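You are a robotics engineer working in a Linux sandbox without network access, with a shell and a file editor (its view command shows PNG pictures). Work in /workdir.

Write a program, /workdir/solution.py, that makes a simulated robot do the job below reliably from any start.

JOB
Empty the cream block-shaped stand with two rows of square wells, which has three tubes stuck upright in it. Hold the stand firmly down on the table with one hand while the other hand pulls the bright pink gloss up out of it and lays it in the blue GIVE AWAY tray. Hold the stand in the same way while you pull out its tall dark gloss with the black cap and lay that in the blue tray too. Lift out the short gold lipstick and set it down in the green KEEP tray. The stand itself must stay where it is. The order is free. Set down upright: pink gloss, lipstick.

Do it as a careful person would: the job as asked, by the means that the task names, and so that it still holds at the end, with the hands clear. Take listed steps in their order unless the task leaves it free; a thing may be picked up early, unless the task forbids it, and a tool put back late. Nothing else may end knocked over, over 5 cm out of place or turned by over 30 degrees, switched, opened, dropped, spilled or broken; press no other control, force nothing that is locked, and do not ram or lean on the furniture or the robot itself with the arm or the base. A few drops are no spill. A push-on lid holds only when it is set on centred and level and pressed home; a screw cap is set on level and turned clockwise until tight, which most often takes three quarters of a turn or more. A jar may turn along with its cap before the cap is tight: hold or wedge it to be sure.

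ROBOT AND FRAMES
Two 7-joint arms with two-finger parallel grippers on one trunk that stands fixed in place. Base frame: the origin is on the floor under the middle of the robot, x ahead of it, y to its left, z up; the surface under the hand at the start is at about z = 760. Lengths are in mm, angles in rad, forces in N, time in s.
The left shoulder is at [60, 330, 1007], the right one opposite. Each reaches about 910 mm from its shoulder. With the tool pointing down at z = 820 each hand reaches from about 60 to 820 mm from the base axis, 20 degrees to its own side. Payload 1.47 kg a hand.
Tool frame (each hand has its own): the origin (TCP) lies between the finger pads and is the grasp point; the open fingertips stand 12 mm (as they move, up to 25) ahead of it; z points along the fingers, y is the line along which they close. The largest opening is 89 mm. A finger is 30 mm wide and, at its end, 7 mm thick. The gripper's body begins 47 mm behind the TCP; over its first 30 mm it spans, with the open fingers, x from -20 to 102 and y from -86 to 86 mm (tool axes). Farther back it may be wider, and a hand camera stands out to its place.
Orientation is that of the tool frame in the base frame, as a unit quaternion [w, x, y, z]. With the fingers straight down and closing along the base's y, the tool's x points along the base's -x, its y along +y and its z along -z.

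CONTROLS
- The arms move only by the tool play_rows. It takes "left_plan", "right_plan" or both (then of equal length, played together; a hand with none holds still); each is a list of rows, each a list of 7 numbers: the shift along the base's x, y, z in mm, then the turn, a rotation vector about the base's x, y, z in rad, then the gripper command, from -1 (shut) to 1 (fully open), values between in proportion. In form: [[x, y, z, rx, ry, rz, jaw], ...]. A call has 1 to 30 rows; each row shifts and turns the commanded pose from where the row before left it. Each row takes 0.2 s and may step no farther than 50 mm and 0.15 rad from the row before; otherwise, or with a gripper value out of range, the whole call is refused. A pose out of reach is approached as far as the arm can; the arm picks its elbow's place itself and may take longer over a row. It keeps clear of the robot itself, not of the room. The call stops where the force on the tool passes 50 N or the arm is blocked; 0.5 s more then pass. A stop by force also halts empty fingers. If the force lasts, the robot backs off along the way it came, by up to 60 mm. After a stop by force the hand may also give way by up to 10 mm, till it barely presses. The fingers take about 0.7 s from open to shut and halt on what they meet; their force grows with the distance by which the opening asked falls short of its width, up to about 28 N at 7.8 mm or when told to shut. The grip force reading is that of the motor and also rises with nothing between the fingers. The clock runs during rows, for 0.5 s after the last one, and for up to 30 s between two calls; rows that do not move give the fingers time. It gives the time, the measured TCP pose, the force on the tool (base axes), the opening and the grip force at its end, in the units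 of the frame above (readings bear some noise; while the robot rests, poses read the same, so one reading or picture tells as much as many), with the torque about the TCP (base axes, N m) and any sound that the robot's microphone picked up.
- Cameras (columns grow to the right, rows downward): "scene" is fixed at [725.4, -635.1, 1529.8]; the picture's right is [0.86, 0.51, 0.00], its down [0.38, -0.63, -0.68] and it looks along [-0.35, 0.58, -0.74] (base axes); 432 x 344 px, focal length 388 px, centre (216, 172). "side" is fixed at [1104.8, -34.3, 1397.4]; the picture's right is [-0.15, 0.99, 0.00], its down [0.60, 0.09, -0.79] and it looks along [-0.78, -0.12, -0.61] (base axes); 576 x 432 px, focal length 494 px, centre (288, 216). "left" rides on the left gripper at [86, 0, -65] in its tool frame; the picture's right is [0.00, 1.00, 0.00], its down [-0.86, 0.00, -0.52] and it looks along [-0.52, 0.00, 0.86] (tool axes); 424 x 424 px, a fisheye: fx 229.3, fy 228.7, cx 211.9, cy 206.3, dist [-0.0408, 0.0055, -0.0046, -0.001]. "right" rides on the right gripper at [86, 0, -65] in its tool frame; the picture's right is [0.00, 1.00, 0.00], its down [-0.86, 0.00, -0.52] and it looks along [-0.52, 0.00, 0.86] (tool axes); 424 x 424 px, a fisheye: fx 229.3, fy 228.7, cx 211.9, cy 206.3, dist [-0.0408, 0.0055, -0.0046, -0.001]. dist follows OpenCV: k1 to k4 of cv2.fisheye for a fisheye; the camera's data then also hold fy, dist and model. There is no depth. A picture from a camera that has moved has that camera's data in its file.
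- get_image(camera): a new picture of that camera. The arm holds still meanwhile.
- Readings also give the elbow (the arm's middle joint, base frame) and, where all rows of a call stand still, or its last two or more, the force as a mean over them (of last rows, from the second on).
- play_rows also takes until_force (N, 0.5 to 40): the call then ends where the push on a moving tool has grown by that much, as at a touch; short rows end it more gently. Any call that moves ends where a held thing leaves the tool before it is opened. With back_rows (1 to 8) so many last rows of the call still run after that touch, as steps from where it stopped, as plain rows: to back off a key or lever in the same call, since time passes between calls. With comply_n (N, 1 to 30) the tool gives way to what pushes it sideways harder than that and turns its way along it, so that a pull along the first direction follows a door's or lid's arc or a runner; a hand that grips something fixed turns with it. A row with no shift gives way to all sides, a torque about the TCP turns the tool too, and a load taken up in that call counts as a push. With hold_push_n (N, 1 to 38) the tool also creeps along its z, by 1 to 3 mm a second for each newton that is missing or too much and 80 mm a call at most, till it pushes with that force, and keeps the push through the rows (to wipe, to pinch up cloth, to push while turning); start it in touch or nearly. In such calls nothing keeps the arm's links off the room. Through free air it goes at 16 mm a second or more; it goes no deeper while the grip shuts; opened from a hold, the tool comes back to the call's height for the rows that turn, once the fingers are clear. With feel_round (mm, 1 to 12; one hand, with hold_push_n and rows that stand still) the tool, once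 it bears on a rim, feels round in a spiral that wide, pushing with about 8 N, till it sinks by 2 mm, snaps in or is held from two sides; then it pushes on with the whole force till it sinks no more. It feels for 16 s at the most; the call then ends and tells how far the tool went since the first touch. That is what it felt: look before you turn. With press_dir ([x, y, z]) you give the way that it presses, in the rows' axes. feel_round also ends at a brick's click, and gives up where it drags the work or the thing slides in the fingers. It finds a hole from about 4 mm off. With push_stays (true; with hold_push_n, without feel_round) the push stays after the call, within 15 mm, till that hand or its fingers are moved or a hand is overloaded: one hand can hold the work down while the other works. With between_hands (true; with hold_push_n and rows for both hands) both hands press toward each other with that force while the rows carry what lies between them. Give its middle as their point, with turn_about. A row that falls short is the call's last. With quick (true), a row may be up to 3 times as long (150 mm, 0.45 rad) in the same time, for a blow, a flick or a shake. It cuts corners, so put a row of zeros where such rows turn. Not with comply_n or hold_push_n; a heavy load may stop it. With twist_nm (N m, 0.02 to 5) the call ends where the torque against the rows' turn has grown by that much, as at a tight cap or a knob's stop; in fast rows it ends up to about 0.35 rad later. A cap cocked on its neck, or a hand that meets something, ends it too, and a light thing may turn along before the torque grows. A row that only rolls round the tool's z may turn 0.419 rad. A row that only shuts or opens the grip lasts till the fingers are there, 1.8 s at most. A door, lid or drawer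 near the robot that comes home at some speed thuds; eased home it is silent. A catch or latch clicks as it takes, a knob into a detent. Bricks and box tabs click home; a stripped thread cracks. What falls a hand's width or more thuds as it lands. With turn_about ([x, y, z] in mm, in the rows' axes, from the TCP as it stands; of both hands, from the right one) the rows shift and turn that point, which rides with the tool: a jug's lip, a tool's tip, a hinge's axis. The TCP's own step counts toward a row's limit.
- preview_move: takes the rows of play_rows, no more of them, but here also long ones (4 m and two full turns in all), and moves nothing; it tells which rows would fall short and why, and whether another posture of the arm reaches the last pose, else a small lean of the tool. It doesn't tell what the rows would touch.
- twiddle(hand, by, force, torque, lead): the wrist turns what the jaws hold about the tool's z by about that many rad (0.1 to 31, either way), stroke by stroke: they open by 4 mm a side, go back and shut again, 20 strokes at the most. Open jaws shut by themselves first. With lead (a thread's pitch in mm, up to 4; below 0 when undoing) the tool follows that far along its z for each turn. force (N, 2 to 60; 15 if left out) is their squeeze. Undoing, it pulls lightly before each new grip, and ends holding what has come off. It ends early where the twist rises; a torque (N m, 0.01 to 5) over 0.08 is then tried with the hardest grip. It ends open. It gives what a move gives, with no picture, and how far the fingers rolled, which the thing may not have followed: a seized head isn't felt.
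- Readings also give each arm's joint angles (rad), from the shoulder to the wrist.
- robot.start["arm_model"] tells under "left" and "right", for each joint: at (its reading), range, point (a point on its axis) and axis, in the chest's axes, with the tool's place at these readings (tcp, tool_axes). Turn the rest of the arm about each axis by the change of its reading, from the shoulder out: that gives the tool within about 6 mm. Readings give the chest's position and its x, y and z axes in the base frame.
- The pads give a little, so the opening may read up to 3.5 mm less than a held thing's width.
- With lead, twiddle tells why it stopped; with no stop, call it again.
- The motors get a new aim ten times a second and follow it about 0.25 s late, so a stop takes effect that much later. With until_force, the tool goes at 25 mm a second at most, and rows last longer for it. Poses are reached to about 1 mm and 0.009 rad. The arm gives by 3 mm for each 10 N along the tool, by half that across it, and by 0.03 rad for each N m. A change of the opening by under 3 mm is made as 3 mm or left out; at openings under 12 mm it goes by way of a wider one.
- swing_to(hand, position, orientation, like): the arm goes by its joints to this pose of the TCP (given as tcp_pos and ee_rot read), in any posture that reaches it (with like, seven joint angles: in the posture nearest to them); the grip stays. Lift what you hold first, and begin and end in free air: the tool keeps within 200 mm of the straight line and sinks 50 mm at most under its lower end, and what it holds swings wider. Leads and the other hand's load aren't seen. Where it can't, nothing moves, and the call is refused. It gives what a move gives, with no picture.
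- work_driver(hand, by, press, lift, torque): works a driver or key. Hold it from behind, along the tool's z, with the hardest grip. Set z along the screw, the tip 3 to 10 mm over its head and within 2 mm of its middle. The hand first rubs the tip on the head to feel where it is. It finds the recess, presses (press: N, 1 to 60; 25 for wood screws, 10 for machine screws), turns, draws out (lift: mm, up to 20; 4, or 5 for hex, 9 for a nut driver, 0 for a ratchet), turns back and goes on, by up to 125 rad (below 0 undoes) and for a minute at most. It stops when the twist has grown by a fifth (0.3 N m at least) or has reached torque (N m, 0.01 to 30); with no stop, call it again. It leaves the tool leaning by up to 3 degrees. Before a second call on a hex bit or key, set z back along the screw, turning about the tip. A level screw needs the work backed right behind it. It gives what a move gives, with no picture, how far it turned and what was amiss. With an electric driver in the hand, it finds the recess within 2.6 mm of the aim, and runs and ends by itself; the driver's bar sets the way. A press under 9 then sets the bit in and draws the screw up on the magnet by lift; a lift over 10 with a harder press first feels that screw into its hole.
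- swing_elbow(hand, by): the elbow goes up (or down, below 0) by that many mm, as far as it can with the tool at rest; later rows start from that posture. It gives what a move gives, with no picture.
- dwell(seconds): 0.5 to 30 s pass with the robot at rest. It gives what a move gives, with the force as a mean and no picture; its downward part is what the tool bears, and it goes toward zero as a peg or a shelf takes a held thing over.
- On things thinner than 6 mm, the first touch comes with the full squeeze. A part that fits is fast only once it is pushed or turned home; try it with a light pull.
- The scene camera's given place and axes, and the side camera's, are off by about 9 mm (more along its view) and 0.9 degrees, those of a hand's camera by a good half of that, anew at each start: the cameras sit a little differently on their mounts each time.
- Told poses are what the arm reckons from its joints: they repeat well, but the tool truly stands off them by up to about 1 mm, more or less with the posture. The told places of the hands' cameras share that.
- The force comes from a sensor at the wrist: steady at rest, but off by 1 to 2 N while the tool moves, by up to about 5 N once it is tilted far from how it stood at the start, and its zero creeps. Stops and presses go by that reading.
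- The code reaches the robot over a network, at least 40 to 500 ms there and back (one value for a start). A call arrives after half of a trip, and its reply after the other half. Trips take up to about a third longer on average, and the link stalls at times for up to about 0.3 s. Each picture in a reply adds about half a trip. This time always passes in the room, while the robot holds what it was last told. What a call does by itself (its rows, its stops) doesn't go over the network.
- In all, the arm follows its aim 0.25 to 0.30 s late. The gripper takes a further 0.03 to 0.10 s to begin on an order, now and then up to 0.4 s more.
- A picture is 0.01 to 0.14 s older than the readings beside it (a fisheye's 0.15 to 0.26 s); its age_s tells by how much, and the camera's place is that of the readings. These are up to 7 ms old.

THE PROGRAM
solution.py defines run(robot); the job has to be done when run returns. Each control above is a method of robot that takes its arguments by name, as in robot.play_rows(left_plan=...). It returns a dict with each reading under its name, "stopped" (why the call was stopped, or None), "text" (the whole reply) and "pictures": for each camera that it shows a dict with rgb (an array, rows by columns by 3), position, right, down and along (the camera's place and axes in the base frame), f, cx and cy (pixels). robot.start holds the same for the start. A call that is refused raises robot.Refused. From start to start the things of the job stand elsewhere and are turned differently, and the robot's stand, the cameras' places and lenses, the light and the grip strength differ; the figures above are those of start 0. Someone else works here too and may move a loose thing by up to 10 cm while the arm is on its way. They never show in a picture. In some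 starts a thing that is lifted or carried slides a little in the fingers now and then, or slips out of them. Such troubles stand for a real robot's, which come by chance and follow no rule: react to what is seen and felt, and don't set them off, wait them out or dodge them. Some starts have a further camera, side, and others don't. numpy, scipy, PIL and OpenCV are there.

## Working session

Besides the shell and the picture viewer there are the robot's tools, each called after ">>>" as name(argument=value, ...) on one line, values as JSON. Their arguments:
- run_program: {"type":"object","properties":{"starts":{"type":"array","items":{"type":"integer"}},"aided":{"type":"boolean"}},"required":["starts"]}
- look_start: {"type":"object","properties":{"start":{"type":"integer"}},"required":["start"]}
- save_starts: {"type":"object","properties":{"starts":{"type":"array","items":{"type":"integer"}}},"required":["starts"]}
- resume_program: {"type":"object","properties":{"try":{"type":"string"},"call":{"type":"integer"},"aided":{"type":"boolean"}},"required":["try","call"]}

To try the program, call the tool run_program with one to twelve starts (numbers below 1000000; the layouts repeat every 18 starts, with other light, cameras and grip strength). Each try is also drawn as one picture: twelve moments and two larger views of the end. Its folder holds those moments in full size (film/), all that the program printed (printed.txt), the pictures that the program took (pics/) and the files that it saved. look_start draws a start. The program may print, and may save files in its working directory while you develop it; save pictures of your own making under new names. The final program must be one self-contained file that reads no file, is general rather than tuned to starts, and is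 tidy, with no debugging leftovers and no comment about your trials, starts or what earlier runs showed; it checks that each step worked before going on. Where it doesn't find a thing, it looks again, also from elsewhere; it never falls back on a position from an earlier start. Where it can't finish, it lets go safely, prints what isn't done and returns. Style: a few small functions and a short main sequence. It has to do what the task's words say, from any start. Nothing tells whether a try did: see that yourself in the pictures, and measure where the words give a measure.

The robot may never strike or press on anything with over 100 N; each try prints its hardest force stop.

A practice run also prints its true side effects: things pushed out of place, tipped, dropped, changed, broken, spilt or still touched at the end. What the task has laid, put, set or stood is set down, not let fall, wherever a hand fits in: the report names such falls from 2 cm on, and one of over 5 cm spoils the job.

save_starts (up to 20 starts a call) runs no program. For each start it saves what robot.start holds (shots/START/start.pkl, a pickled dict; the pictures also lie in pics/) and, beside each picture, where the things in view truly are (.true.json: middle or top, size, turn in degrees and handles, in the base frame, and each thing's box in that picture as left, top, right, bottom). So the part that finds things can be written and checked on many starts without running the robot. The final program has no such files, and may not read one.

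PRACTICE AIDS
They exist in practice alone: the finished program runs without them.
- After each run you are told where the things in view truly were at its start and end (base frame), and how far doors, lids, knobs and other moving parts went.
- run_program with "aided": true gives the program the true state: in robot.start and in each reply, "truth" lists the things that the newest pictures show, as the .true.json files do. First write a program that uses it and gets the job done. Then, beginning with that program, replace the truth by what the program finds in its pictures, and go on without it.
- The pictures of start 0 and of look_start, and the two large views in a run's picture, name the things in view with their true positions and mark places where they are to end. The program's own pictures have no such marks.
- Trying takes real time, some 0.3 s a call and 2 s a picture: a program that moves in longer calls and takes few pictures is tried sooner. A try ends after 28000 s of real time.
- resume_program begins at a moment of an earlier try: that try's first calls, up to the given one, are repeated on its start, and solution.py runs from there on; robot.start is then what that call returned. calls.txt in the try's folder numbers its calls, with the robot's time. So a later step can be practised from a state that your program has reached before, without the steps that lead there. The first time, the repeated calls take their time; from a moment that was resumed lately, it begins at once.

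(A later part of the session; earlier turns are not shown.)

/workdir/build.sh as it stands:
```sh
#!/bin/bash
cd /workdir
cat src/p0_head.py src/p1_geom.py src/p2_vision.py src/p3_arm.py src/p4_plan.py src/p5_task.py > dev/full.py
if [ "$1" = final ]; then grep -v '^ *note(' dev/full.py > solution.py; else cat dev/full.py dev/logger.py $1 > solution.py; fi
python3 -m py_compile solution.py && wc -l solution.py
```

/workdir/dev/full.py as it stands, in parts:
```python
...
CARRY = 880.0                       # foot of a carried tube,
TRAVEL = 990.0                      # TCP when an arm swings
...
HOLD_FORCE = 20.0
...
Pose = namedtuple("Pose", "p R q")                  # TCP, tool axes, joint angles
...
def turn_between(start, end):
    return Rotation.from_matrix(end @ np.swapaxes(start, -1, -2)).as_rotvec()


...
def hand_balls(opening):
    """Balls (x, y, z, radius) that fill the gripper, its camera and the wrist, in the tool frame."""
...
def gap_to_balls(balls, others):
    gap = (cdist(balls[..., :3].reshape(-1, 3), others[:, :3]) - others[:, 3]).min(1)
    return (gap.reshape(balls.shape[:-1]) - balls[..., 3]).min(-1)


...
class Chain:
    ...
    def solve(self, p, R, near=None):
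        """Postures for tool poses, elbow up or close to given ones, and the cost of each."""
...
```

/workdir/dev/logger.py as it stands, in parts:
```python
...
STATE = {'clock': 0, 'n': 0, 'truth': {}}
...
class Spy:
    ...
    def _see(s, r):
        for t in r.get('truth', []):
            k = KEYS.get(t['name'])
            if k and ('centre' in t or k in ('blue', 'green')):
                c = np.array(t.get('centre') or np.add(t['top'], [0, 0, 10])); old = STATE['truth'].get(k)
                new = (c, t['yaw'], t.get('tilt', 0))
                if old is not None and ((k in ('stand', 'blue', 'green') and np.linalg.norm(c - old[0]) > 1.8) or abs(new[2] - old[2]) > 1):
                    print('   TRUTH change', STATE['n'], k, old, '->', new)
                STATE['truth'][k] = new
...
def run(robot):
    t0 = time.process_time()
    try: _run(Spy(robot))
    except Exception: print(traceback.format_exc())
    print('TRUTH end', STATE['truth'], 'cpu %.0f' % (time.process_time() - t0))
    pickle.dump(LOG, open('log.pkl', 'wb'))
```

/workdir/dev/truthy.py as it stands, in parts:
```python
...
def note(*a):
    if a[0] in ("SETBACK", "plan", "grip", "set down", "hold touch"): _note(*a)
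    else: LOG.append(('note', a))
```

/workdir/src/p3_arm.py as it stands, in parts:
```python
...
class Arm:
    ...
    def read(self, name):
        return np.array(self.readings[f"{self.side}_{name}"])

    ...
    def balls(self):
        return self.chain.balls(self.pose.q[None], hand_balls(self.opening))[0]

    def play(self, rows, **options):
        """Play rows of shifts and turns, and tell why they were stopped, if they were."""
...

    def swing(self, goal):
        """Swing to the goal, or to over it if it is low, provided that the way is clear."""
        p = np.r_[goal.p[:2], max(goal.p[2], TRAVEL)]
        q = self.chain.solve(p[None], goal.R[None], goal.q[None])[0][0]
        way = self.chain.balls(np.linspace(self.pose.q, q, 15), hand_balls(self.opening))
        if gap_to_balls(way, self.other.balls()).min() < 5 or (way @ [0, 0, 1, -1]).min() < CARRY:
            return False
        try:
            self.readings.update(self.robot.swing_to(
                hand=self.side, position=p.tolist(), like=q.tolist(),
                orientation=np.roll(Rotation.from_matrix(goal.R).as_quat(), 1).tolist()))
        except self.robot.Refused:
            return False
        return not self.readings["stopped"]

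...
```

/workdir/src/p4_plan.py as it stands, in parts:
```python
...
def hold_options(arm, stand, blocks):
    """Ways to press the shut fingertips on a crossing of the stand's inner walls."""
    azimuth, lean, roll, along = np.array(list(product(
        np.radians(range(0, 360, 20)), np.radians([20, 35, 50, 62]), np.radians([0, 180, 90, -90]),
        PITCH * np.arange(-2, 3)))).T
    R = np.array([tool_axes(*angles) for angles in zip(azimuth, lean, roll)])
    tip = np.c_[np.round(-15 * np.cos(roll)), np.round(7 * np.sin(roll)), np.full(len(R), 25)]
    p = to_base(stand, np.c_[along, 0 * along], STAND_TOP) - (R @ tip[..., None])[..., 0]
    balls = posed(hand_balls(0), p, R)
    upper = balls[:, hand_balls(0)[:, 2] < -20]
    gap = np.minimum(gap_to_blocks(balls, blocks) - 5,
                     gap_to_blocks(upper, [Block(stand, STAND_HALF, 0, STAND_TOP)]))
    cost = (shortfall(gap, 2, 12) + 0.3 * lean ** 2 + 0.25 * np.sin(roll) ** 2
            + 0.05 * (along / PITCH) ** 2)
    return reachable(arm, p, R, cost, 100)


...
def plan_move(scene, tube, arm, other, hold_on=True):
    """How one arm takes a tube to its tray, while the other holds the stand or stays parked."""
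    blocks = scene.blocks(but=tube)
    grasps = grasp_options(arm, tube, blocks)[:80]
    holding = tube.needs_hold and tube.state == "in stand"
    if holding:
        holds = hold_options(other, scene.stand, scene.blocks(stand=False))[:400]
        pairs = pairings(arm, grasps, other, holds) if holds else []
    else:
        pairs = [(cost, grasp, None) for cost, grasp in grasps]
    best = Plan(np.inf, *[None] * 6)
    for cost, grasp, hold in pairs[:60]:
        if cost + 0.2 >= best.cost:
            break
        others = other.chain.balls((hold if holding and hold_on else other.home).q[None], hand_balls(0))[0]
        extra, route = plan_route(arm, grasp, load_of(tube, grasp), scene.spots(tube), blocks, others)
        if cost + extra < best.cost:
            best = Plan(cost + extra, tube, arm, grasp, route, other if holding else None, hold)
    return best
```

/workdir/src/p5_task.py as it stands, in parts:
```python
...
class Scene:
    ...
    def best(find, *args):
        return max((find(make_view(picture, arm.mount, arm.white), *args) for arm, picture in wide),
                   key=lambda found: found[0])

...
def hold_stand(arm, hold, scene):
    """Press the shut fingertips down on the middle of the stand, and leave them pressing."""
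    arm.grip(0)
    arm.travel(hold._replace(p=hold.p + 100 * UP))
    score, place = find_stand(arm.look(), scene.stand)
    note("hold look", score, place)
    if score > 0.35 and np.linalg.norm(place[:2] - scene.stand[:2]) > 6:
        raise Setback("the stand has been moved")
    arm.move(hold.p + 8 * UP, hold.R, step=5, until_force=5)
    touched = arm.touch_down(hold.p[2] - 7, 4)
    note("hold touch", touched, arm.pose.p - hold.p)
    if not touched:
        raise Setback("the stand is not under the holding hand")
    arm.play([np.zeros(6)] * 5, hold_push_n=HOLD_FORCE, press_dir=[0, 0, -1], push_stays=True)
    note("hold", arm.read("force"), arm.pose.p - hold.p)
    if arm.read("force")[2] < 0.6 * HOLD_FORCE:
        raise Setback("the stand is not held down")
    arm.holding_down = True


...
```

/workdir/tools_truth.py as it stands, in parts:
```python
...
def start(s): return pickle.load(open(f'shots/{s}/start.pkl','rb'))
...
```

```bash
cd /workdir && cat > dev/holds.py <<'EOF'
import sys,pickle; sys.path[:0]=['dev']
from full import *
np.set_printoptions(precision=1,suppress=True,linewidth=200)
def RR(q): return Rotation.from_quat(np.roll(q,-1)).as_matrix()
for d in sys.argv[1:]:
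    L=[e for e in pickle.load(open(f'runs/{d}/log.pkl','rb')) if e[0]!='note']
    print('==',d)
    for i,e in enumerate(L):
        if e[1].get('push_stays'):
            side='left' if 'left_plan' in e[1] else 'right'
            R=RR(L[i-1][2][side+'_ee_rot']); p0=np.array(L[i-1][2][side+'_tcp_pos']); z=R[:,2]
            print(' hold',side,'lean %.0f'%np.degrees(np.arccos(-z[2])),'zdir',z[:2],'xz %.1f yz %.1f'%(R[2,0],R[2,1]),'stand',L[i-1][3]['stand'][:2])
            last=None
            for j in range(i-1,min(i+30,len(L))):
                r=L[j][2]
                if side+'_tcp_pos' not in r: continue
                dp=np.array(r[side+'_tcp_pos'])-p0
                if last is None or np.abs(dp-last).max()>0.6 or dp[2]>30:
                    print('    ',j+1,'t%.0f'%r['clock'],'dp',dp,'F',np.array(r[side+'_force']),'rot',turn_between(R,RR(r[side+'_ee_rot']))*1000,'w',r[side+'_gripper_width'],'stand',L[j][3]['stand'][0][:2]); last=dp
                if dp[2]>30: break
EOF
python3 dev/holds.py 009_start13 009_start12 009_start9 009_start11
```

```text
== 009_start13
 hold left lean 50 zdir [0.8 0. ] xz 0.8 yz -0.0 stand (array([ 408., -133.,  778.]), -84.0)
     68 t143 dp [0. 0. 0.] F [ 0.3  0.2 -0.8] rot [0. 0. 0.] w 0.0 stand [ 408. -133.]
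     69 t145 dp [ 1.3 -2.3 -0.4] F [-3.4  6.5 20.8] rot [ -8.8 -15.3   4.7] w 0.0 stand [ 410. -136.]
     71 t150 dp [ 1.7 -3.  -0.5] F [-2.1  4.7 20.1] rot [-10.6 -15.3   3.8] w 0.0 stand [ 410. -137.]
     74 t158 dp [ 2.2 -3.8 -0.7] F [-1.2  3.5 19.3] rot [-13.2 -17.1   4.8] w 0.0 stand [ 410. -137.]
     85 t183 dp [ 2.2 -4.5 -0.5] F [-0.2  1.6 19.5] rot [-16.9 -17.9   3.1] w 0.0 stand [ 411. -138.]
     92 t198 dp [ -0.4   0.7 151.3] F [ 0.   0.6 -1.3] rot [-5.4  2.6 -2.5] w 0.0 stand [ 409. -137.]
 hold left lean 20 zdir [ 0.3 -0.1] xz -0.3 yz -0.0 stand (array([ 410., -138.,  778.]), -84.0)
     101 t223 dp [0. 0. 0.] F [ 0.3 -0.2 -0.1] rot [0. 0. 0.] w 0.0 stand [ 410. -138.]
     102 t225 dp [ 1.8 -2.5 -0.4] F [-3.1  4.9 20.1] rot [-8.8 -4.8 -1.5] w 0.0 stand [ 411. -141.]
     105 t231 dp [ 2.  -3.2 -0.3] F [-2.1  3.9 19. ] rot [-8.8 -4.8 -1.5] w 0.0 stand [ 412. -141.]
     110 t240 dp [ 2.6 -3.8 -0.2] F [-1.5  2.7 18.6] rot [-3.  -7.8 -2.4] w 0.0 stand [ 412. -142.]
     118 t256 dp [ 2.8 -4.6 -0.4] F [-0.2  1.4 19. ] rot [-7.2 -9.1 -3. ] w 0.0 stand [ 413. -143.]
     125 t272 dp [  0.    0.2 150. ] F [ 0.2  0.3 -0.6] rot [ 4.9  1.1 -3.3] w 0.0 stand [ 412. -143.]
== 009_start12
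 hold left lean 50 zdir [-0.1 -0.8] xz -0.0 yz 0.8 stand (array([416., 220., 778.]), 8.0)
     68 t114 dp [0. 0. 0.] F [0.1 0.2 0.5] rot [0. 0. 0.] w 0.0 stand [416. 220.]
     69 t116 dp [ 1.   0.1 -1.3] F [-3.8  0.6 19.2] rot [-7.3 -1.1 -3.7] w 0.0 stand [416. 220.]
     72 t124 dp [ 1.7  0.1 -1.7] F [-1.4 -0.5 19.9] rot [-7.5 -3.7 -4.7] w 0.0 stand [417. 220.]
     85 t147 dp [ 2.3  0.4 -2.3] F [-1.4 -0.4 20. ] rot [-9.4 -4.5 -1.9] w 0.0 stand [417. 220.]
     92 t160 dp [ -0.3   0.  166.8] F [-0.9  0.1  0. ] rot [ 1.6 -2.   0.8] w 0.0 stand [417. 220.]
 hold left lean 35 zdir [0.4 0.4] xz -0.6 yz -0.0 stand (array([417., 220., 778.]), 8.0)
     101 t180 dp [0. 0. 0.] F [0.2 0.5 0.7] rot [0. 0. 0.] w 0.0 stand [417. 220.]
     102 t182 dp [ 1.  -1.1 -0.3] F [-2.5  4.  19.9] rot [ -1.  -11.8   2.7] w 0.0 stand [419. 219.]
     110 t196 dp [ 1.6 -1.8 -0.2] F [-1.4  2.3 18.9] rot [ -1.6 -14.    0.2] w 0.0 stand [419. 218.]
     115 t206 dp [ 2.1 -2.5 -0.4] F [-1.3  1.9 20.8] rot [ -5.2 -15.4  -1. ] w 0.0 stand [420. 218.]
     125 t225 dp [ -1.1   0.4 156.7] F [-0.1  0.4  0.1] rot [-2.9 -3.1 -1.3] w 0.0 stand [420. 217.]
== 009_start9
 hold left lean 35 zdir [-0.6 -0. ] xz -0.6 yz -0.0 stand (array([418., 226., 778.]), 67.0)
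     68 t113 dp [0. 0. 0.] F [ 0.2 -0.6  0. ] rot [0. 0. 0.] w 0.0 stand [418. 226.]
     71 t119 dp [ 0.7 -0.3 -0.2] F [-4.4  0.7 20.4] rot [-0.6  0.  -1.9] w 0.0 stand [419. 226.]
     77 t129 dp [ 1.4 -0.7 -0.4] F [-3.2  0.3 19.5] rot [-2.5 -1.9 -1.3] w 0.0 stand [420. 225.]
     80 t134 dp [ 2.  -0.6 -0.4] F [-2.5  0.  19.4] rot [-2.5 -3.8 -1.3] w 0.0 stand [420. 225.]
     91 t156 dp [ 3.  -0.8 -0.3] F [-1.3 -0.3 18.7] rot [-2.5 -5.7 -1.3] w 0.0 stand [421. 225.]
     92 t158 dp [ -0.7   0.2 157.5] F [ 0.3 -0.6 -0.2] rot [-2.5 -3.8 -1.3] w 0.0 stand [421. 225.]
 hold left lean 50 zdir [0.6 0.5] xz -0.8 yz -0.0 stand (array([422., 225., 778.]), 67.0)
     101 t186 dp [0. 0. 0.] F [-0.2 -0.4  0.4] rot [0. 0. 0.] w 0.0 stand [422. 225.]
     102 t187 dp [ 1.2 -1.  -0.9] F [-3.5  2.6 20. ] rot [ 1.7 -9.8  4.1] w 0.0 stand [423. 224.]
     105 t196 dp [ 1.9 -1.5 -0.7] F [-1.8  1.4 19. ] rot [  0.6 -12.1   3. ] w 0.0 stand [424. 224.]
     111 t204 dp [ 2.1 -2.2 -0.6] F [-1.2  2.3 19.1] rot [  1.3 -13.8   2.8] w 0.0 stand [424. 223.]
     118 t220 dp [ 2.5 -2.8 -0.9] F [-1.5  0.4 20.4] rot [ -2.8 -13.3   1.5] w 0.0 stand [424. 222.]
     125 t233 dp [ -0.1   0.1 158.3] F [0.1 0.  0. ] rot [ 1.6  3.4 -1.2] w 0.0 stand [424. 222.]
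== 009_start11
 hold left lean 62 zdir [ 0.4 -0.8] xz 0.9 yz -0.0 stand (array([531., 309., 778.]), 31.0)
     70 t132 dp [0. 0. 0.] F [0.1 0.4 0.7] rot [0. 0. 0.] w 0.0 stand [531. 309.]
     71 t134 dp [ 0.9  0.1 -0.5] F [-5.3 -0.2 20.4] rot [-10.3 -13.1  -5.4] w 0.0 stand [533. 309.]
     74 t142 dp [ 1.7  0.  -0.8] F [-3.4 -0.3 19.7] rot [ -9.7 -15.4  -3.9] w 0.0 stand [533. 309.]
     84 t159 dp [ 2.4  0.5 -0.6] F [-2.1 -0.7 21.4] rot [-10.1 -18.3  -5.8] w 0.0 stand [534. 309.]
     94 t178 dp [  0.    0.1 159.3] F [ 0.2 -0.3 -0.5] rot [-1.3  4.7 -2.8] w 0.0 stand [534. 309.]
 hold left lean 35 zdir [0.4 0.4] xz -0.6 yz 0.0 stand (array([535., 309., 778.]), 31.0)
     103 t204 dp [0. 0. 0.] F [-0.2 -0.1  0.6] rot [0. 0. 0.] w 0.0 stand [535. 309.]
     104 t206 dp [ 1.8 -0.8 -0.5] F [-4.3  1.9 19.7] rot [  1.3 -11.    1.5] w 0.0 stand [536. 309.]
     107 t214 dp [ 2.7 -1.2 -0.4] F [-2.6  0.3 19.4] rot [ -3.4 -14.7  -0.4] w 0.0 stand [537. 308.]
     114 t224 dp [ 3.3 -1.4 -0.2] F [-1.8  0.5 19. ] rot [ -3.4 -14.7  -0.4] w 0.0 stand [538. 308.]
     126 t249 dp [ 4.  -1.9 -0.3] F [-0.1  0.3 19.6] rot [ -1.9 -18.9  -0.2] w 0.0 stand [538. 308.]
     127 t252 dp [ -0.7  -0.1 154.5] F [ 0.1 -0.1 -0.6] rot [-3.6 -1.3 -1.1] w 0.0 stand [536. 308.]
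```

View /workdir/runs/009_start8/film.png

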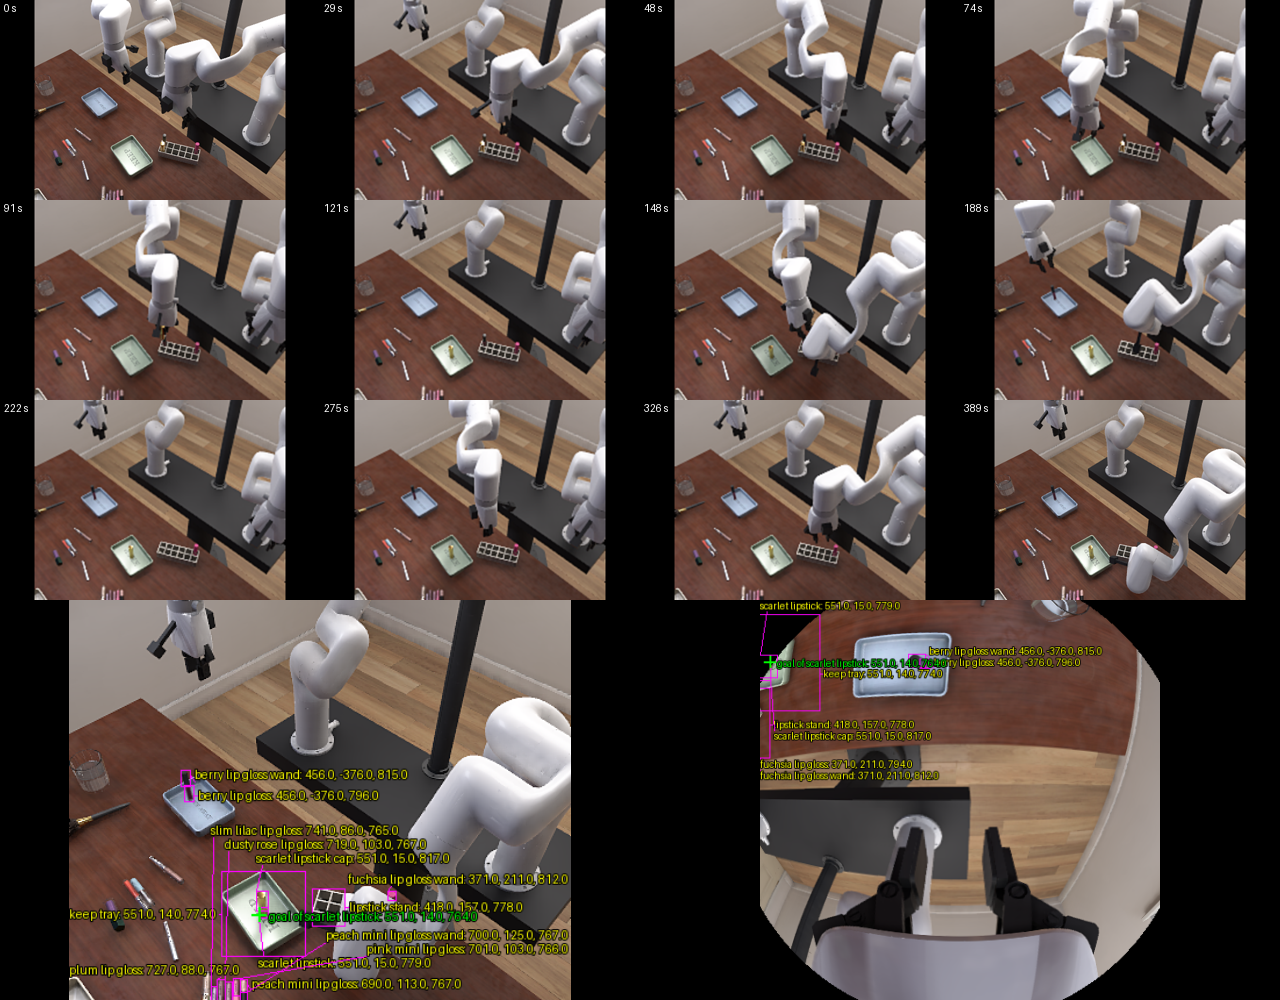

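```bash
cd /workdir && python3 - <<'EOF'
s=open('src/p3_arm.py').read()
old=s[s.index("    def swing(self, goal):"):s.index("        except self.robot.Refused:")]
new='''    def clear_way(self, start, goal, others):
        """Where a swing to the goal, or to over it if it is low, ends; None if something is in the way."""
        p = np.r_[goal.p[:2], max(goal.p[2], TRAVEL)]
        q = self.chain.solve(p[None], goal.R[None], goal.q[None])[0][0]
        way = self.chain.balls(np.linspace(start.q, q, 15), hand_balls(self.opening))
        clear = gap_to_balls(way, others).min() > 5 and (way @ [0, 0, 1, -1]).min() > CARRY
        return Pose(p, goal.R, q) if clear else None

    def swing(self, goal):
        end = self.clear_way(self.pose, goal, self.other.balls())
        if end is None:
            return False
        try:
            self.readings.update(self.robot.swing_to(
                hand=self.side, position=end.p.tolist(), like=end.q.tolist(),
                orientation=np.roll(Rotation.from_matrix(end.R).as_quat(), 1).tolist()))
'''
s=s.replace(old,new)
open('src/p3_arm.py','w').write(s)
s=open('src/p4_plan.py').read()
s=s.replace("np.round(7 * np.sin(roll))","np.round(-7 * np.sin(roll))")
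s=s.replace("        if cost + extra < best.cost:\n","        if cost + extra < best.cost and arm.clear_way(arm.home, route[2], others + [0, 0, 0, 10]):\n")
open('src/p4_plan.py','w').write(s)
s=open('src/p5_task.py').read()
s=s.replace("""    arm.play([np.zeros(6)] * 5, hold_push_n=HOLD_FORCE, press_dir=[0, 0, -1], push_stays=True)
""","""    inward = (arm.chain.points[0] - hold.p)[:2]      # under load the arm yields away from its shoulder
    arm.play([np.zeros(6)] * 5, hold_push_n=HOLD_FORCE, push_stays=True,
             press_dir=[*map(float, 0.5 * inward / np.linalg.norm(inward)), -1])
""")
open('src/p5_task.py','w').write(s)
s=open('dev/truthy.py').read()
s=s.replace('("SETBACK", "plan", "grip", "set down", "hold touch")','("SETBACK", "plan", "hold")')
open('dev/truthy.py','w').write(s)
s=open('dev/logger.py').read()
s=s.replace("    print('TRUTH end', STATE['truth'], 'cpu %.0f' % (time.process_time() - t0))","    print('cpu %.0f' % (time.process_time() - t0))")
s=s.replace("np.linalg.norm(c - old[0]) > 1.8","np.linalg.norm(c - old[0]) > 2.5")
open('dev/logger.py','w').write(s)
EOF
./build.sh dev/truthy.py; python3 - <<'EOF'
import pickle,glob
for f in sorted(glob.glob('/workdir/runs/009*/log.pkl')):
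    print(f[-20:],[e[1][1].tolist() for e in pickle.load(open(f,'rb')) if e[0]=='note' and e[1][0]=='pull'])
EOF
```

```text
881 solution.py
/009_start10/log.pkl [[0.0, -0.1, -0.2], [-0.2, 0.0, -0.6]]
/009_start11/log.pkl [[-0.9, 1.0, -0.1], [-0.1, 0.9, -0.7], [-3.3, 3.5, 0.6]]
/009_start12/log.pkl [[0.0, -0.2, -0.5], [0.0, -0.3, -0.4], [-0.4, 0.0, -0.1]]
/009_start13/log.pkl [[-0.3, 0.0, -0.1], [-0.1, 0.0, 0.0], [-0.8, -0.1, 0.1]]
s/009_start8/log.pkl [[0.0, -0.4, -0.4], [-0.3, -0.7, -0.1]]
s/009_start9/log.pkl [[-0.2, 0.1, -0.4], [-0.4, 0.3, -0.2], [-0.5, -0.2, -0.8]]
```

>>> run_program(starts=[14,15,16,17,18,19,20,21], aided=true)

```text
start 14: the program ran to its end; ended at 337 s after 173 calls; force stops 0; side effects: none; picture: runs/010_start14/film.png
truly, at the start (base frame, mm): lipstick stand middle [680.0, 107.0, 778.0], turned -60.0 degrees; fuchsia lip gloss middle [727.0, 54.0, 794.0], turned -15.0 degrees; give away tray top [549.0, -149.0, 764.0], turned -67.0 degrees; berry lip gloss middle [657.0, 174.0, 796.0], turned -90.0 degrees; keep tray top [715.0, -120.0, 764.0], turned -90.0 degrees; scarlet lipstick cap middle [633.0, 160.0, 817.0], turned -80.0 degrees; berry lip gloss wand middle [657.0, 174.0, 815.0], turned -90.0 degrees; give away tray middle [549.0, -149.0, 774.0], turned -67.0 degrees; fuchsia lip gloss wand middle [727.0, 54.0, 812.0], turned -15.0 degrees
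truly, at the end (base frame, mm): lipstick stand middle [671.0, 109.0, 778.0], turned -59.0 degrees; fuchsia lip gloss middle [564.0, -190.0, 794.0], turned -15.0 degrees; give away tray top [549.0, -149.0, 764.0], turned -67.0 degrees; berry lip gloss middle [647.0, 176.0, 796.0], turned -89.0 degrees; scarlet lipstick middle [715.0, -122.0, 779.0], turned -79.0 degrees; keep tray top [715.0, -120.0, 764.0], turned -90.0 degrees; berry lip gloss wand middle [647.0, 176.0, 815.0], turned -89.0 degrees; scarlet lipstick cap middle [715.0, -122.0, 817.0], turned -79.0 degrees; peach mini lip gloss middle [790.0, 63.0, 767.0], turned -39.0 degrees; pink mini lip gloss middle [801.0, 54.0, 766.0], turned -39.0 degrees; peach mini lip gloss wand middle [800.0, 75.0, 767.0], turned -39.0 degrees; dusty rose lip gloss middle [819.0, 53.0, 767.0], turned -40.0 degrees; pink mini lip gloss wand middle [809.0, 63.0, 766.0], turned -39.0 degrees; plum lip gloss middle [827.0, 39.0, 767.0], turned -40.0 degrees; pearl lip oil middle [836.0, 8.0, 769.0], turned -40.0 degrees; keep tray middle [715.0, -120.0, 774.0], turned -90.0 degrees
[37 60s] plan gold lipstick right 0.26
[61 106s] plan pink gloss right 0.66
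[69 143s] hold [ 4.5 -0.6 16.8] [-0.99  0.75 -2.99]
   TRUTH change 92 stand (array([679., 107., 778.]), -59.0, 0) -> (array([671., 109., 778.]), -59.0, 0)
[95 192s] plan dark gloss left 0.16
[100 212s] SETBACK the stand has been moved
[139 275s] plan dark gloss right 3.87
[141 286s] SETBACK the left arm found no clear way
[173 337s] SETBACK the right hand did not get where it should (out of reach)
cpu 41

start 15: the program ran to its end; ended at 244 s after 128 calls; force stops 0; side effects: none; picture: runs/010_start15/film.png
truly, at the start (base frame, mm): lipstick stand middle [491.0, -8.0, 778.0], turned 163.0 degrees; fuchsia lip gloss middle [420.0, -1.0, 794.0], turned -152.0 degrees; give away tray top [416.0, -226.0, 764.0], turned -105.0 degrees; berry lip gloss middle [554.0, -42.0, 796.0], turned 133.0 degrees; scarlet lipstick middle [562.0, -15.0, 779.0], turned 143.0 degrees; keep tray top [665.0, -70.0, 764.0], turned -90.0 degrees; fuchsia lip gloss wand middle [420.0, -1.0, 812.0], turned -152.0 degrees; nude lip gloss wand middle [681.0, -234.0, 767.0], turned -174.0 degrees; give away tray middle [416.0, -226.0, 774.0], turned -105.0 degrees; nude lip gloss middle [679.0, -215.0, 767.0], turned -174.0 degrees; berry lip gloss wand middle [554.0, -42.0, 815.0], turned 133.0 degrees; scarlet lipstick cap middle [562.0, -15.0, 817.0], turned 143.0 degrees; clear lip gloss wand middle [753.0, -221.0, 767.0], turned 176.0 degrees; makeup brush middle [710.0, -490.0, 776.0], turned -10.0 degrees; glass of water middle [650.0, -600.0, 806.0], turned -90.0 degrees; coral lip gloss middle [767.0, -232.0, 767.0], turned -4.0 degrees
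truly, at the end (base frame, mm): lipstick stand middle [489.0, -4.0, 778.0], turned 163.0 degrees; fuchsia lip gloss middle [406.0, -265.0, 794.0], turned 149.0 degrees; give away tray top [416.0, -226.0, 764.0], turned -105.0 degrees; berry lip gloss middle [428.0, -186.0, 796.0], turned 133.0 degrees; scarlet lipstick middle [667.0, -68.0, 779.0], turned 144.0 degrees; keep tray top [665.0, -70.0, 764.0], turned -90.0 degrees; fuchsia lip gloss wand middle [406.0, -265.0, 812.0], turned 149.0 degrees; berry lip gloss wand middle [428.0, -186.0, 815.0], turned 133.0 degrees; give away tray middle [416.0, -226.0, 774.0], turned -105.0 degrees
[37 62s] plan gold lipstick right 0.05
[61 108s] plan dark gloss right 0.19
[69 127s] hold [ 0.9 -2.4 20.4] [ 0.02  1.39 -0.98]
[95 178s] plan pink gloss right 0.19
[102 195s] hold [ 2.1 -3.5 19.2] [-0.33  0.8  -0.98]
cpu 6

start 16: the program ran to its end; ended at 238 s after 130 calls; force stops 0; side effects: none; picture: runs/010_start16/film.png
truly, at the start (base frame, mm): lipstick stand middle [484.0, 149.0, 778.0], turned -129.0 degrees; fuchsia lip gloss middle [451.0, 86.0, 794.0], turned -84.0 degrees; give away tray top [422.0, -136.0, 764.0], turned 107.0 degrees; berry lip gloss middle [539.0, 195.0, 796.0], turned -159.0 degrees; keep tray top [665.0, -70.0, 764.0], turned -90.0 degrees; give away tray middle [422.0, -136.0, 774.0], turned 107.0 degrees; fuchsia lip gloss wand middle [451.0, 86.0, 812.0], turned -84.0 degrees; berry lip gloss wand middle [539.0, 195.0, 815.0], turned -159.0 degrees; scarlet lipstick cap middle [517.0, 212.0, 817.0], turned -149.0 degrees; keep tray middle [665.0, -70.0, 774.0], turned -90.0 degrees; nude lip gloss middle [679.0, -215.0, 767.0], turned -174.0 degrees
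truly, at the end (base frame, mm): lipstick stand middle [482.0, 149.0, 778.0], turned -129.0 degrees; fuchsia lip gloss middle [434.0, -178.0, 794.0], turned -84.0 degrees; give away tray top [422.0, -136.0, 764.0], turned 107.0 degrees; berry lip gloss middle [409.0, -97.0, 796.0], turned -159.0 degrees; scarlet lipstick middle [663.0, -71.0, 779.0], turned -149.0 degrees; keep tray top [665.0, -70.0, 764.0], turned -90.0 degrees; fuchsia lip gloss wand middle [434.0, -178.0, 812.0], turned -84.0 degrees; berry lip gloss wand middle [409.0, -97.0, 815.0], turned -159.0 degrees; give away tray middle [422.0, -136.0, 774.0], turned 107.0 degrees
[37 56s] plan pink gloss right 0.41
[45 76s] hold [-1.9 -3.1 23. ] [ 0.13  0.62 -0.98]
[72 126s] plan gold lipstick left 0.54
[96 173s] plan dark gloss right 0.55
[104 191s] hold [ 0.6 -0.5 21.9] [-0.85  0.16 -0.98]
cpu 9

start 17: the program ran to its end; ended at 310 s after 171 calls; force stops 0; side effects: none; picture: runs/010_start17/film.png
truly, at the start (base frame, mm): lipstick stand middle [400.0, 22.0, 778.0], turned -125.0 degrees; fuchsia lip gloss middle [371.0, -43.0, 794.0], turned -80.0 degrees; give away tray top [386.0, -296.0, 764.0], turned -116.0 degrees; berry lip gloss middle [452.0, 71.0, 796.0], turned -155.0 degrees; scarlet lipstick middle [429.0, 87.0, 779.0], turned -145.0 degrees; keep tray top [615.0, -120.0, 764.0], turned -90.0 degrees; berry lip gloss wand middle [452.0, 71.0, 815.0], turned -155.0 degrees; scarlet lipstick cap middle [429.0, 87.0, 817.0], turned -145.0 degrees; fuchsia lip gloss wand middle [371.0, -43.0, 812.0], turned -80.0 degrees; give away tray middle [386.0, -296.0, 774.0], turned -116.0 degrees; nude lip gloss middle [629.0, -265.0, 767.0], turned -174.0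 degrees; nude lip gloss wand middle [631.0, -284.0, 767.0], turned -174.0 degrees; keep tray middle [615.0, -120.0, 774.0], turned -90.0 degrees; peach mini lip gloss middle [690.0, 63.0, 767.0], turned -39.0 degrees; pink mini lip gloss middle [701.0, 53.0, 766.0], turned -39.0 degrees; peach mini lip gloss wand middle [700.0, 75.0, 767.0], turned -39.0 degrees
truly, at the end (base frame, mm): lipstick stand middle [394.0, 29.0, 778.0], turned -125.0 degrees; fuchsia lip gloss middle [403.0, -256.0, 794.0], turned -81.0 degrees; give away tray top [386.0, -296.0, 764.0], turned -116.0 degrees; berry lip gloss middle [367.0, -334.0, 796.0], turned -155.0 degrees; scarlet lipstick middle [615.0, -120.0, 779.0], turned -145.0 degrees; keep tray top [615.0, -120.0, 764.0], turned -90.0 degrees; berry lip gloss wand middle [367.0, -334.0, 815.0], turned -155.0 degrees; fuchsia lip gloss wand middle [403.0, -256.0, 812.0], turned -81.0 degrees; give away tray middle [386.0, -296.0, 774.0], turned -116.0 degrees
[37 59s] plan gold lipstick right 0.0
[61 102s] plan dark gloss right 0.47
[69 121s] hold [ 1.1  0.8 21.9] [ 0.4   0.38 -1.16]
   TRUTH change 92 stand (array([400.,  21., 778.]), -125.0, 0) -> (array([394.,  27., 778.]), -126.0, 0)
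[95 172s] plan pink gloss right 0.11
[99 180s] SETBACK the stand has been moved
[137 240s] plan pink gloss right 0.11
[145 259s] hold [-1.2 -2.6 21.5] [-0.6  -0.99 -1.02]
cpu 9

start 18: the program ran to its end; ended at 248 s after 128 calls; force stops 0; side effects: none; picture: runs/010_start18/film.png
truly, at the start (base frame, mm): lipstick stand middle [388.0, -16.0, 778.0], turned -73.0 degrees; fuchsia lip gloss middle [422.0, -79.0, 794.0], turned -28.0 degrees; give away tray top [443.0, -289.0, 764.0], turned -36.0 degrees; berry lip gloss middle [381.0, 55.0, 796.0], turned -103.0 degrees; keep tray top [665.0, -120.0, 764.0], turned -90.0 degrees; berry lip gloss wand middle [381.0, 55.0, 815.0], turned -103.0 degrees; scarlet lipstick cap middle [354.0, 47.0, 817.0], turned -93.0 degrees; fuchsia lip gloss wand middle [422.0, -79.0, 812.0], turned -28.0 degrees; give away tray middle [443.0, -289.0, 774.0], turned -36.0 degrees; nude lip gloss middle [679.0, -265.0, 767.0], turned -174.0 degrees; keep tray middle [665.0, -120.0, 774.0], turned -90.0 degrees
truly, at the end (base frame, mm): lipstick stand middle [387.0, -13.0, 778.0], turned -73.0 degrees; fuchsia lip gloss middle [409.0, -263.0, 794.0], turned 0.0 degrees; give away tray top [443.0, -289.0, 764.0], turned -36.0 degrees; berry lip gloss middle [477.0, -314.0, 796.0], turned -104.0 degrees; scarlet lipstick middle [666.0, -120.0, 779.0], turned -153.0 degrees; keep tray top [665.0, -120.0, 764.0], turned -90.0 degrees; berry lip gloss wand middle [477.0, -314.0, 815.0], turned -104.0 degrees; fuchsia lip gloss wand middle [409.0, -263.0, 812.0], turned 0.0 degrees; give away tray middle [443.0, -289.0, 774.0], turned -36.0 degrees
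[37 60s] plan gold lipstick right 0.06
[61 107s] plan dark gloss right 0.51
[69 127s] hold [ 2.9 -0.5 20.5] [-1.09  0.66 -1.08]
[95 179s] plan pink gloss right 0.13
[102 197s] hold [-1.6 -2.6 22.7] [ 0.06  0.73 -1.22]
cpu 6

start 19: the program ran to its end; ended at 252 s after 128 calls; force stops 0; side effects: none; picture: runs/010_start19/film.png
truly, at the start (base frame, mm): lipstick stand middle [436.0, -15.0, 778.0], turned -103.0 degrees; fuchsia lip gloss middle [434.0, -86.0, 794.0], turned -58.0 degrees; give away tray top [447.0, -281.0, 764.0], turned -132.0 degrees; berry lip gloss middle [465.0, 50.0, 796.0], turned -133.0 degrees; keep tray top [665.0, -70.0, 764.0], turned -90.0 degrees; fuchsia lip gloss wand middle [434.0, -86.0, 812.0], turned -58.0 degrees; berry lip gloss wand middle [465.0, 50.0, 815.0], turned -133.0 degrees; scarlet lipstick cap middle [438.0, 56.0, 817.0], turned -123.0 degrees; give away tray middle [447.0, -281.0, 774.0], turned -132.0 degrees; nude lip gloss middle [679.0, -215.0, 767.0], turned -174.0 degrees; nude lip gloss wand middle [681.0, -234.0, 767.0], turned -174.0 degrees; keep tray middle [665.0, -70.0, 774.0], turned -90.0 degrees; clear lip gloss wand middle [753.0, -221.0, 767.0], turned 176.0 degrees
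truly, at the end (base frame, mm): lipstick stand middle [431.0, -11.0, 778.0], turned -102.0 degrees; fuchsia lip gloss middle [474.0, -248.0, 794.0], turned -58.0 degrees; give away tray top [447.0, -281.0, 764.0], turned -132.0 degrees; berry lip gloss middle [419.0, -313.0, 796.0], turned -133.0 degrees; scarlet lipstick middle [665.0, -69.0, 779.0], turned -123.0 degrees; keep tray top [665.0, -70.0, 764.0], turned -90.0 degrees; berry lip gloss wand middle [419.0, -313.0, 815.0], turned -133.0 degrees; fuchsia lip gloss wand middle [474.0, -248.0, 812.0], turned -58.0 degrees; give away tray middle [447.0, -281.0, 774.0], turned -132.0 degrees
[37 62s] plan gold lipstick right 0.05
[61 108s] plan dark gloss right 0.37
[69 129s] hold [ 3.2 -1.4 19.1] [-0.35 -0.1  -1.18]
[95 183s] plan pink gloss right 0.13
[102 202s] hold [ 0.6 -2.5 19.9] [-0.44  0.98 -1.12]
   TRUTH change 125 stand (array([434., -13., 778.]), -103.0, 0) -> (array([431., -11., 778.]), -102.0, 0)
cpu 6

start 20: the program ran to its end; ended at 310 s after 171 calls; force stops 0; side effects: none; picture: runs/010_start20/film.png
truly, at the start (base frame, mm): lipstick stand middle [565.0, -148.0, 778.0], turned -119.0 degrees; fuchsia lip gloss middle [543.0, -216.0, 794.0], turned -74.0 degrees; give away tray top [471.0, -380.0, 764.0], turned -79.0 degrees; berry lip gloss middle [611.0, -94.0, 796.0], turned -149.0 degrees; keep tray top [715.0, -70.0, 764.0], turned -90.0 degrees; scarlet lipstick cap middle [587.0, -80.0, 817.0], turned -139.0 degrees; berry lip gloss wand middle [611.0, -94.0, 815.0], turned -149.0 degrees; fuchsia lip gloss wand middle [543.0, -216.0, 812.0], turned -74.0 degrees; give away tray middle [471.0, -380.0, 774.0], turned -79.0 degrees; keep tray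 middle [715.0, -70.0, 774.0], turned -90.0 degrees; nude lip gloss wand middle [731.0, -234.0, 767.0], turned -174.0 degrees; nude lip gloss middle [729.0, -215.0, 767.0], turned -174.0 degrees; peach mini lip gloss middle [790.0, 113.0, 767.0], turned -39.0 degrees; pink mini lip gloss middle [801.0, 103.0, 766.0], turned -39.0 degrees; glass of water middle [700.0, -600.0, 806.0], turned -90.0 degrees
truly, at the end (base frame, mm): lipstick stand middle [555.0, -138.0, 778.0], turned -119.0 degrees; fuchsia lip gloss middle [464.0, -337.0, 794.0], turned -105.0 degrees; give away tray top [471.0, -380.0, 764.0], turned -79.0 degrees; berry lip gloss middle [478.0, -422.0, 796.0], turned -149.0 degrees; scarlet lipstick middle [716.0, -70.0, 779.0], turned -139.0 degrees; keep tray top [715.0, -70.0, 764.0], turned -90.0 degrees; berry lip gloss wand middle [478.0, -422.0, 815.0], turned -149.0 degrees; fuchsia lip gloss wand middle [464.0, -337.0, 812.0], turned -105.0 degrees; give away tray middle [471.0, -380.0, 774.0], turned -79.0 degrees
[37 61s] plan gold lipstick right 0.11
[61 104s] plan dark gloss right 0.38
[69 122s] hold [ 3.7 -1.7 17.1] [-1.5   1.89 -0.78]
   TRUTH change 92 stand (array([ 563., -147.,  778.]), -119.0, 0) -> (array([ 557., -141.,  778.]), -120.0, 0)
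[95 172s] plan pink gloss right 0.13
[99 182s] SETBACK the stand has been moved
[137 241s] plan pink gloss right 0.13
[145 261s] hold [ 2.9 -2.8 17.5] [-0.96  1.11 -0.52]
cpu 9

start 21: the program ran to its end; ended at 231 s after 128 calls; force stops 0; side effects: none; picture: runs/010_start21/film.png
truly, at the start (base frame, mm): lipstick stand middle [454.0, -116.0, 778.0], turned -14.0 degrees; fuchsia lip gloss middle [525.0, -120.0, 794.0], turned 31.0 degrees; give away tray top [460.0, -289.0, 764.0], turned -164.0 degrees; berry lip gloss middle [390.0, -85.0, 796.0], turned -44.0 degrees; keep tray top [615.0, -70.0, 764.0], turned -90.0 degrees; give away tray middle [460.0, -289.0, 774.0], turned -164.0 degrees; berry lip gloss wand middle [390.0, -85.0, 815.0], turned -44.0 degrees; fuchsia lip gloss wand middle [525.0, -120.0, 812.0], turned 31.0 degrees; scarlet lipstick cap middle [383.0, -112.0, 817.0], turned -34.0 degrees; nude lip gloss wand middle [631.0, -234.0, 767.0], turned -174.0 degrees; glass of water middle [600.0, -600.0, 806.0], turned -90.0 degrees; nude lip gloss middle [629.0, -215.0, 767.0], turned -174.0 degrees; makeup brush middle [660.0, -490.0, 776.0], turned -10.0 degrees; clear lip gloss wand middle [703.0, -221.0, 767.0], turned 176.0 degrees; coral lip gloss middle [717.0, -232.0, 767.0], turned -4.0 degrees; clear lip gloss middle [704.0, -202.0, 767.0], turned 176.0 degrees
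truly, at the end (base frame, mm): lipstick stand middle [449.0, -113.0, 778.0], turned -14.0 degrees; fuchsia lip gloss middle [417.0, -298.0, 794.0], turned 31.0 degrees; give away tray top [460.0, -289.0, 764.0], turned -164.0 degrees; berry lip gloss middle [499.0, -277.0, 796.0], turned -74.0 degrees; scarlet lipstick middle [615.0, -70.0, 779.0], turned -34.0 degrees; keep tray top [615.0, -70.0, 764.0], turned -90.0 degrees; fuchsia lip gloss wand middle [417.0, -298.0, 812.0], turned 31.0 degrees; berry lip gloss wand middle [499.0, -277.0, 815.0], turned -74.0 degrees; give away tray middle [460.0, -289.0, 774.0], turned -164.0 degrees; glass of water middle [600.0, -600.0, 806.0], turned -90.0 degrees
[37 57s] plan gold lipstick right 0.0
[61 102s] plan dark gloss right 0.46
[69 120s] hold [ 3.1 -2.8 18.9] [-0.08  0.87 -1.18]
   TRUTH change 92 stand (array([ 453., -116.,  778.]), -14.0, 0) -> (array([ 451., -114.,  778.]), -14.0, 0)
[95 168s] plan pink gloss right 0.12
[102 185s] hold [ 2.9 -2.1 18.6] [-0.14  0.32 -1.02]
cpu 6
```

```bash
cd /workdir && python3 dev/holds.py 010_start20 010_start17 010_start14 010_start16; python3 - <<'EOF'
import pickle,numpy as np
np.set_printoptions(precision=2,suppress=True,linewidth=200)
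L=[e for e in pickle.load(open('/workdir/runs/010_start14/log.pkl','rb')) if e[0]!='note']
for i in list(range(138,142))+list(range(168,173)):
    n,k,r,_=L[i]
    print(i+1,n,{a:(b if 'plan' not in a else (len(b),np.array(b).sum(0)[:6])) for a,b in k.items() if a!='orientation'},r.get('left_tcp_pos'),r.get('right_tcp_pos'),r.get('right_joint angles'))
EOF
```

```text
== 010_start20
 hold left lean 35 zdir [ 0.5 -0.2] xz -0.6 yz 0.0 stand (array([ 565., -148.,  778.]), -119.0)
     68 t121 dp [0. 0. 0.] F [ 0.5  0.  -0.6] rot [0. 0. 0.] w 0.0 stand [ 565. -148.]
     69 t122 dp [-1.5  1.5 -0.3] F [ 3.7 -1.7 17.1] rot [-26.3 -21.   -2.9] w 0.0 stand [ 565. -148.]
     71 t126 dp [-2.1  1.8 -0.6] F [ 2.8 -1.5 19.7] rot [-27.2 -22.7  -0.9] w 0.0 stand [ 564. -148.]
     77 t137 dp [-2.7  2.3 -0.5] F [ 2.4 -0.3 19.8] rot [-25.  -21.2  -0.4] w 0.0 stand [ 563. -147.]
     88 t161 dp [-3.4  2.  -0.4] F [ 1.3  0.4 21.2] rot [-25.  -21.2  -0.4] w 0.0 stand [ 563. -147.]
     92 t166 dp [ -7.7   7.8 144.5] F [ 0.2  0.3 -1. ] rot [-1.9  0.3 -0.6] w 0.0 stand [ 557. -141.]
 hold left lean 20 zdir [ 0.1 -0.3] xz -0.3 yz 0.0 stand (array([ 557., -141.,  778.]), -120.0)
     144 t259 dp [0. 0. 0.] F [0.3 0.5 0.7] rot [0. 0. 0.] w 0.0 stand [ 557. -141.]
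     145 t261 dp [-1.   1.6  0. ] F [ 2.9 -2.8 17.5] rot [-23.  -17.6   1.2] w 0.0 stand [ 557. -141.]
     153 t274 dp [-1.5  2.3 -0.1] F [ 0.7 -0.9 20.8] rot [-21.7 -16.1   1. ] w 0.0 stand [ 556. -140.]
     162 t293 dp [-1.5  2.9 -0.3] F [ 0.2  0.2 20.9] rot [-20.4 -14.6   0.8] w 0.0 stand [ 556. -139.]
     168 t302 dp [ -7.3   7.7 145.9] F [ 0.1  0.9 -0.4] rot [-4.3 -1.5  1.7] w 0.0 stand [ 555. -138.]
== 010_start17
 hold left lean 50 zdir [ 0.7 -0.3] xz 0.8 yz 0.0 stand (array([400.,  22., 778.]), -125.0)
     68 t119 dp [0. 0. 0.] F [-0.1  0.9 -0.3] rot [0. 0. 0.] w 0.0 stand [400.  22.]
     69 t121 dp [-0.1  0.6 -0.9] F [ 1.1  0.8 21.9] rot [-18.2 -21.3   2.2] w 0.0 stand [400.  21.]
     92 t166 dp [ -5.5   5.6 152.6] F [-0.2  0.8 -0.6] rot [0.3 6.3 1.7] w 0.0 stand [394.  27.]
 hold left lean 20 zdir [-0.1 -0.3] xz -0.3 yz 0.0 stand (array([394.,  26., 778.]), -126.0)
     144 t258 dp [0. 0. 0.] F [-0.3  0.2 -0.1] rot [0. 0. 0.] w 0.0 stand [394.  26.]
     146 t262 dp [-0.3  0.7 -0.4] F [-1.  -2.5 21.3] rot [-10.3 -19.4  -0.7] w 0.0 stand [395.  27.]
     154 t276 dp [ 0.   1.5 -0.5] F [-1.  -1.3 21.8] rot [-10.6 -19.1   0.6] w 0.0 stand [395.  27.]
     168 t303 dp [ -5.5   5.3 152.3] F [ 0.   0.2 -0.9] rot [-0.2 -2.3  3.3] w 0.0 stand [394.  29.]
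== 010_start14
 hold left lean 35 zdir [ 0.6 -0. ] xz -0.0 yz 0.6 stand (array([681., 107., 778.]), -60.0)
     68 t141 dp [0. 0. 0.] F [-0.4 -0.1  0.8] rot [0. 0. 0.] w 0.0 stand [681. 107.]
     69 t143 dp [-1.2  0.1 -1.2] F [ 4.5 -0.6 16.8] rot [-12.1 -32.6   0.7] w 0.0 stand [681. 107.]
     72 t148 dp [-1.9  0.4 -1.4] F [ 2.1 -0.5 20.1] rot [-14.3 -34.    2.9] w 0.0 stand [680. 107.]
     82 t166 dp [-2.5  0.  -1.3] F [ 0.9 -0.1 20.6] rot [-13.5 -31.3   0.2] w 0.0 stand [679. 107.]
     92 t186 dp [ -9.5   2.4 153.9] F [-0.2 -1.  -0.6] rot [0. 0. 0.] w 0.0 stand [671. 109.]
== 010_start16
 hold left lean 35 zdir [ 0.3 -0.5] xz -0.6 yz -0.0 stand (array([485., 149., 778.]), -129.0)
     44 t74 dp [0. 0. 0.] F [-2.2 -1.8 -0.7] rot [0. 0. 0.] w 0.0 stand [485. 149.]
     45 t76 dp [-0.8  0.5 -0.4] F [-1.9 -3.1 23. ] rot [-12.1 -22.2  -1.8] w 0.0 stand [485. 149.]
     62 t105 dp [-1.7  1.3 -0.6] F [-1.7 -2.  23.3] rot [-10.4 -23.2  -1.2] w 0.0 stand [484. 149.]
     69 t119 dp [ -8.3   3.4 150.5] F [-2.6 -1.7 -1.6] rot [3.9 2.9 0.9] w 0.0 stand [483. 150.]
 hold left lean 35 zdir [0.5 0.2] xz -0.6 yz 0.0 stand (array([483., 149., 778.]), -129.0)
     103 t190 dp [0. 0. 0.] F [-0.6 -1.2  0.5] rot [0. 0. 0.] w 0.0 stand [483. 149.]
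     105 t193 dp [-0.6  0.2 -0.4] F [ 0.3 -0.6 22.2] rot [ -9.5 -19.    0.3] w 0.0 stand [483. 149.]
     127 t232 dp [ -6.2   4.2 152.4] F [-0.7 -1.1 -0.2] rot [-1.9 -0.3 -0.6] w 0.0 stand [482. 149.]
139 swing_to {'hand': 'right', 'position': [330.0, -430.0, 1080.0], 'like': [-0.35434797476377666, -0.6484451679030174, -0.0008047777458436117, 2.2858837516332833, -0.00048816248889889554, 1.5041766096161195, -0.3548922362362121]} [330.1, 429.7, 1079.9] [329.9, -430.4, 1080.9] [-0.335, -0.649, -0.014, 2.285, -0.01, 1.504, -0.347]
140 play_rows {'left_plan': (1, array([0., 0., 0., 0., 0., 0.]))} [330.2, 429.8, 1079.9] [329.7, -430.0, 1081.6] [-0.335, -0.651, -0.014, 2.283, -0.009, 1.506, -0.347]
141 swing_to {'hand': 'left', 'position': [330.0, 430.0, 1080.0], 'like': [-0.35369225225244477, -0.6486327050329498, -0.0007908206745311327, 2.2863620030641227, -0.0005497818001774657, 1.5039069926424653, -0.35436844958223457]} [330.2, 429.8, 1079.9] [329.7, -430.0, 1081.6] [-0.335, -0.651, -0.014, 2.283, -0.009, 1.506, -0.347]
142 play_rows {'left_plan': (1, array([0., 0., 0., 0., 0., 0.]))} [330.2, 429.8, 1079.9] [329.7, -430.1, 1081.6] [-0.335, -0.651, -0.014, 2.283, -0.009, 1.506, -0.347]
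169 swing_to {'hand': 'right', 'position': [630.7605769045335, 80.08532613523214, 990.0224998917346], 'like': [0.6229742849798541, 0.588762939205103, -1.2771372213117025e-05, 1.2565660766108668, -5.4986715992521225e-05, 0.9963175021602039, -8.698830321562118e-05]} [330.1, 430.1, 1079.5] [630.9, 80.0, 990.5] [0.585, 0.59, 0.054, 1.253, -0.031, 0.998, 0.017]
170 dwell {'seconds': 0.5} [330.1, 430.1, 1079.5] [630.9, 80.1, 990.2] [0.586, 0.59, 0.052, 1.253, -0.031, 0.998, 0.019]
171 get_image {'camera': 'right'} None None None
172 swing_to {'hand': 'right', 'position': [673.3199223047761, 37.39907456003107, 990.0], 'like': [0.5264035587161059, 0.6463906781930557, 0.008833069361083688, 1.1637799686790062, 0.02477876404610181, 1.0328005088842684, -1.7999157694928314]} [330.0, 430.1, 1079.5] [673.5, 37.3, 990.0] [0.536, 0.653, -0.007, 1.152, 0.037, 1.044, -1.808]
173 play_rows {'right_plan': (1, array([ -0.18,   0.1 , -38.86,   0.  ,  -0.  ,  -0.  ]))} [329.8, 430.1, 1079.5] [674.3, 37.2, 956.1] [0.532, 0.653, -0.002, 1.253, 0.035, 0.929, -1.81]
```

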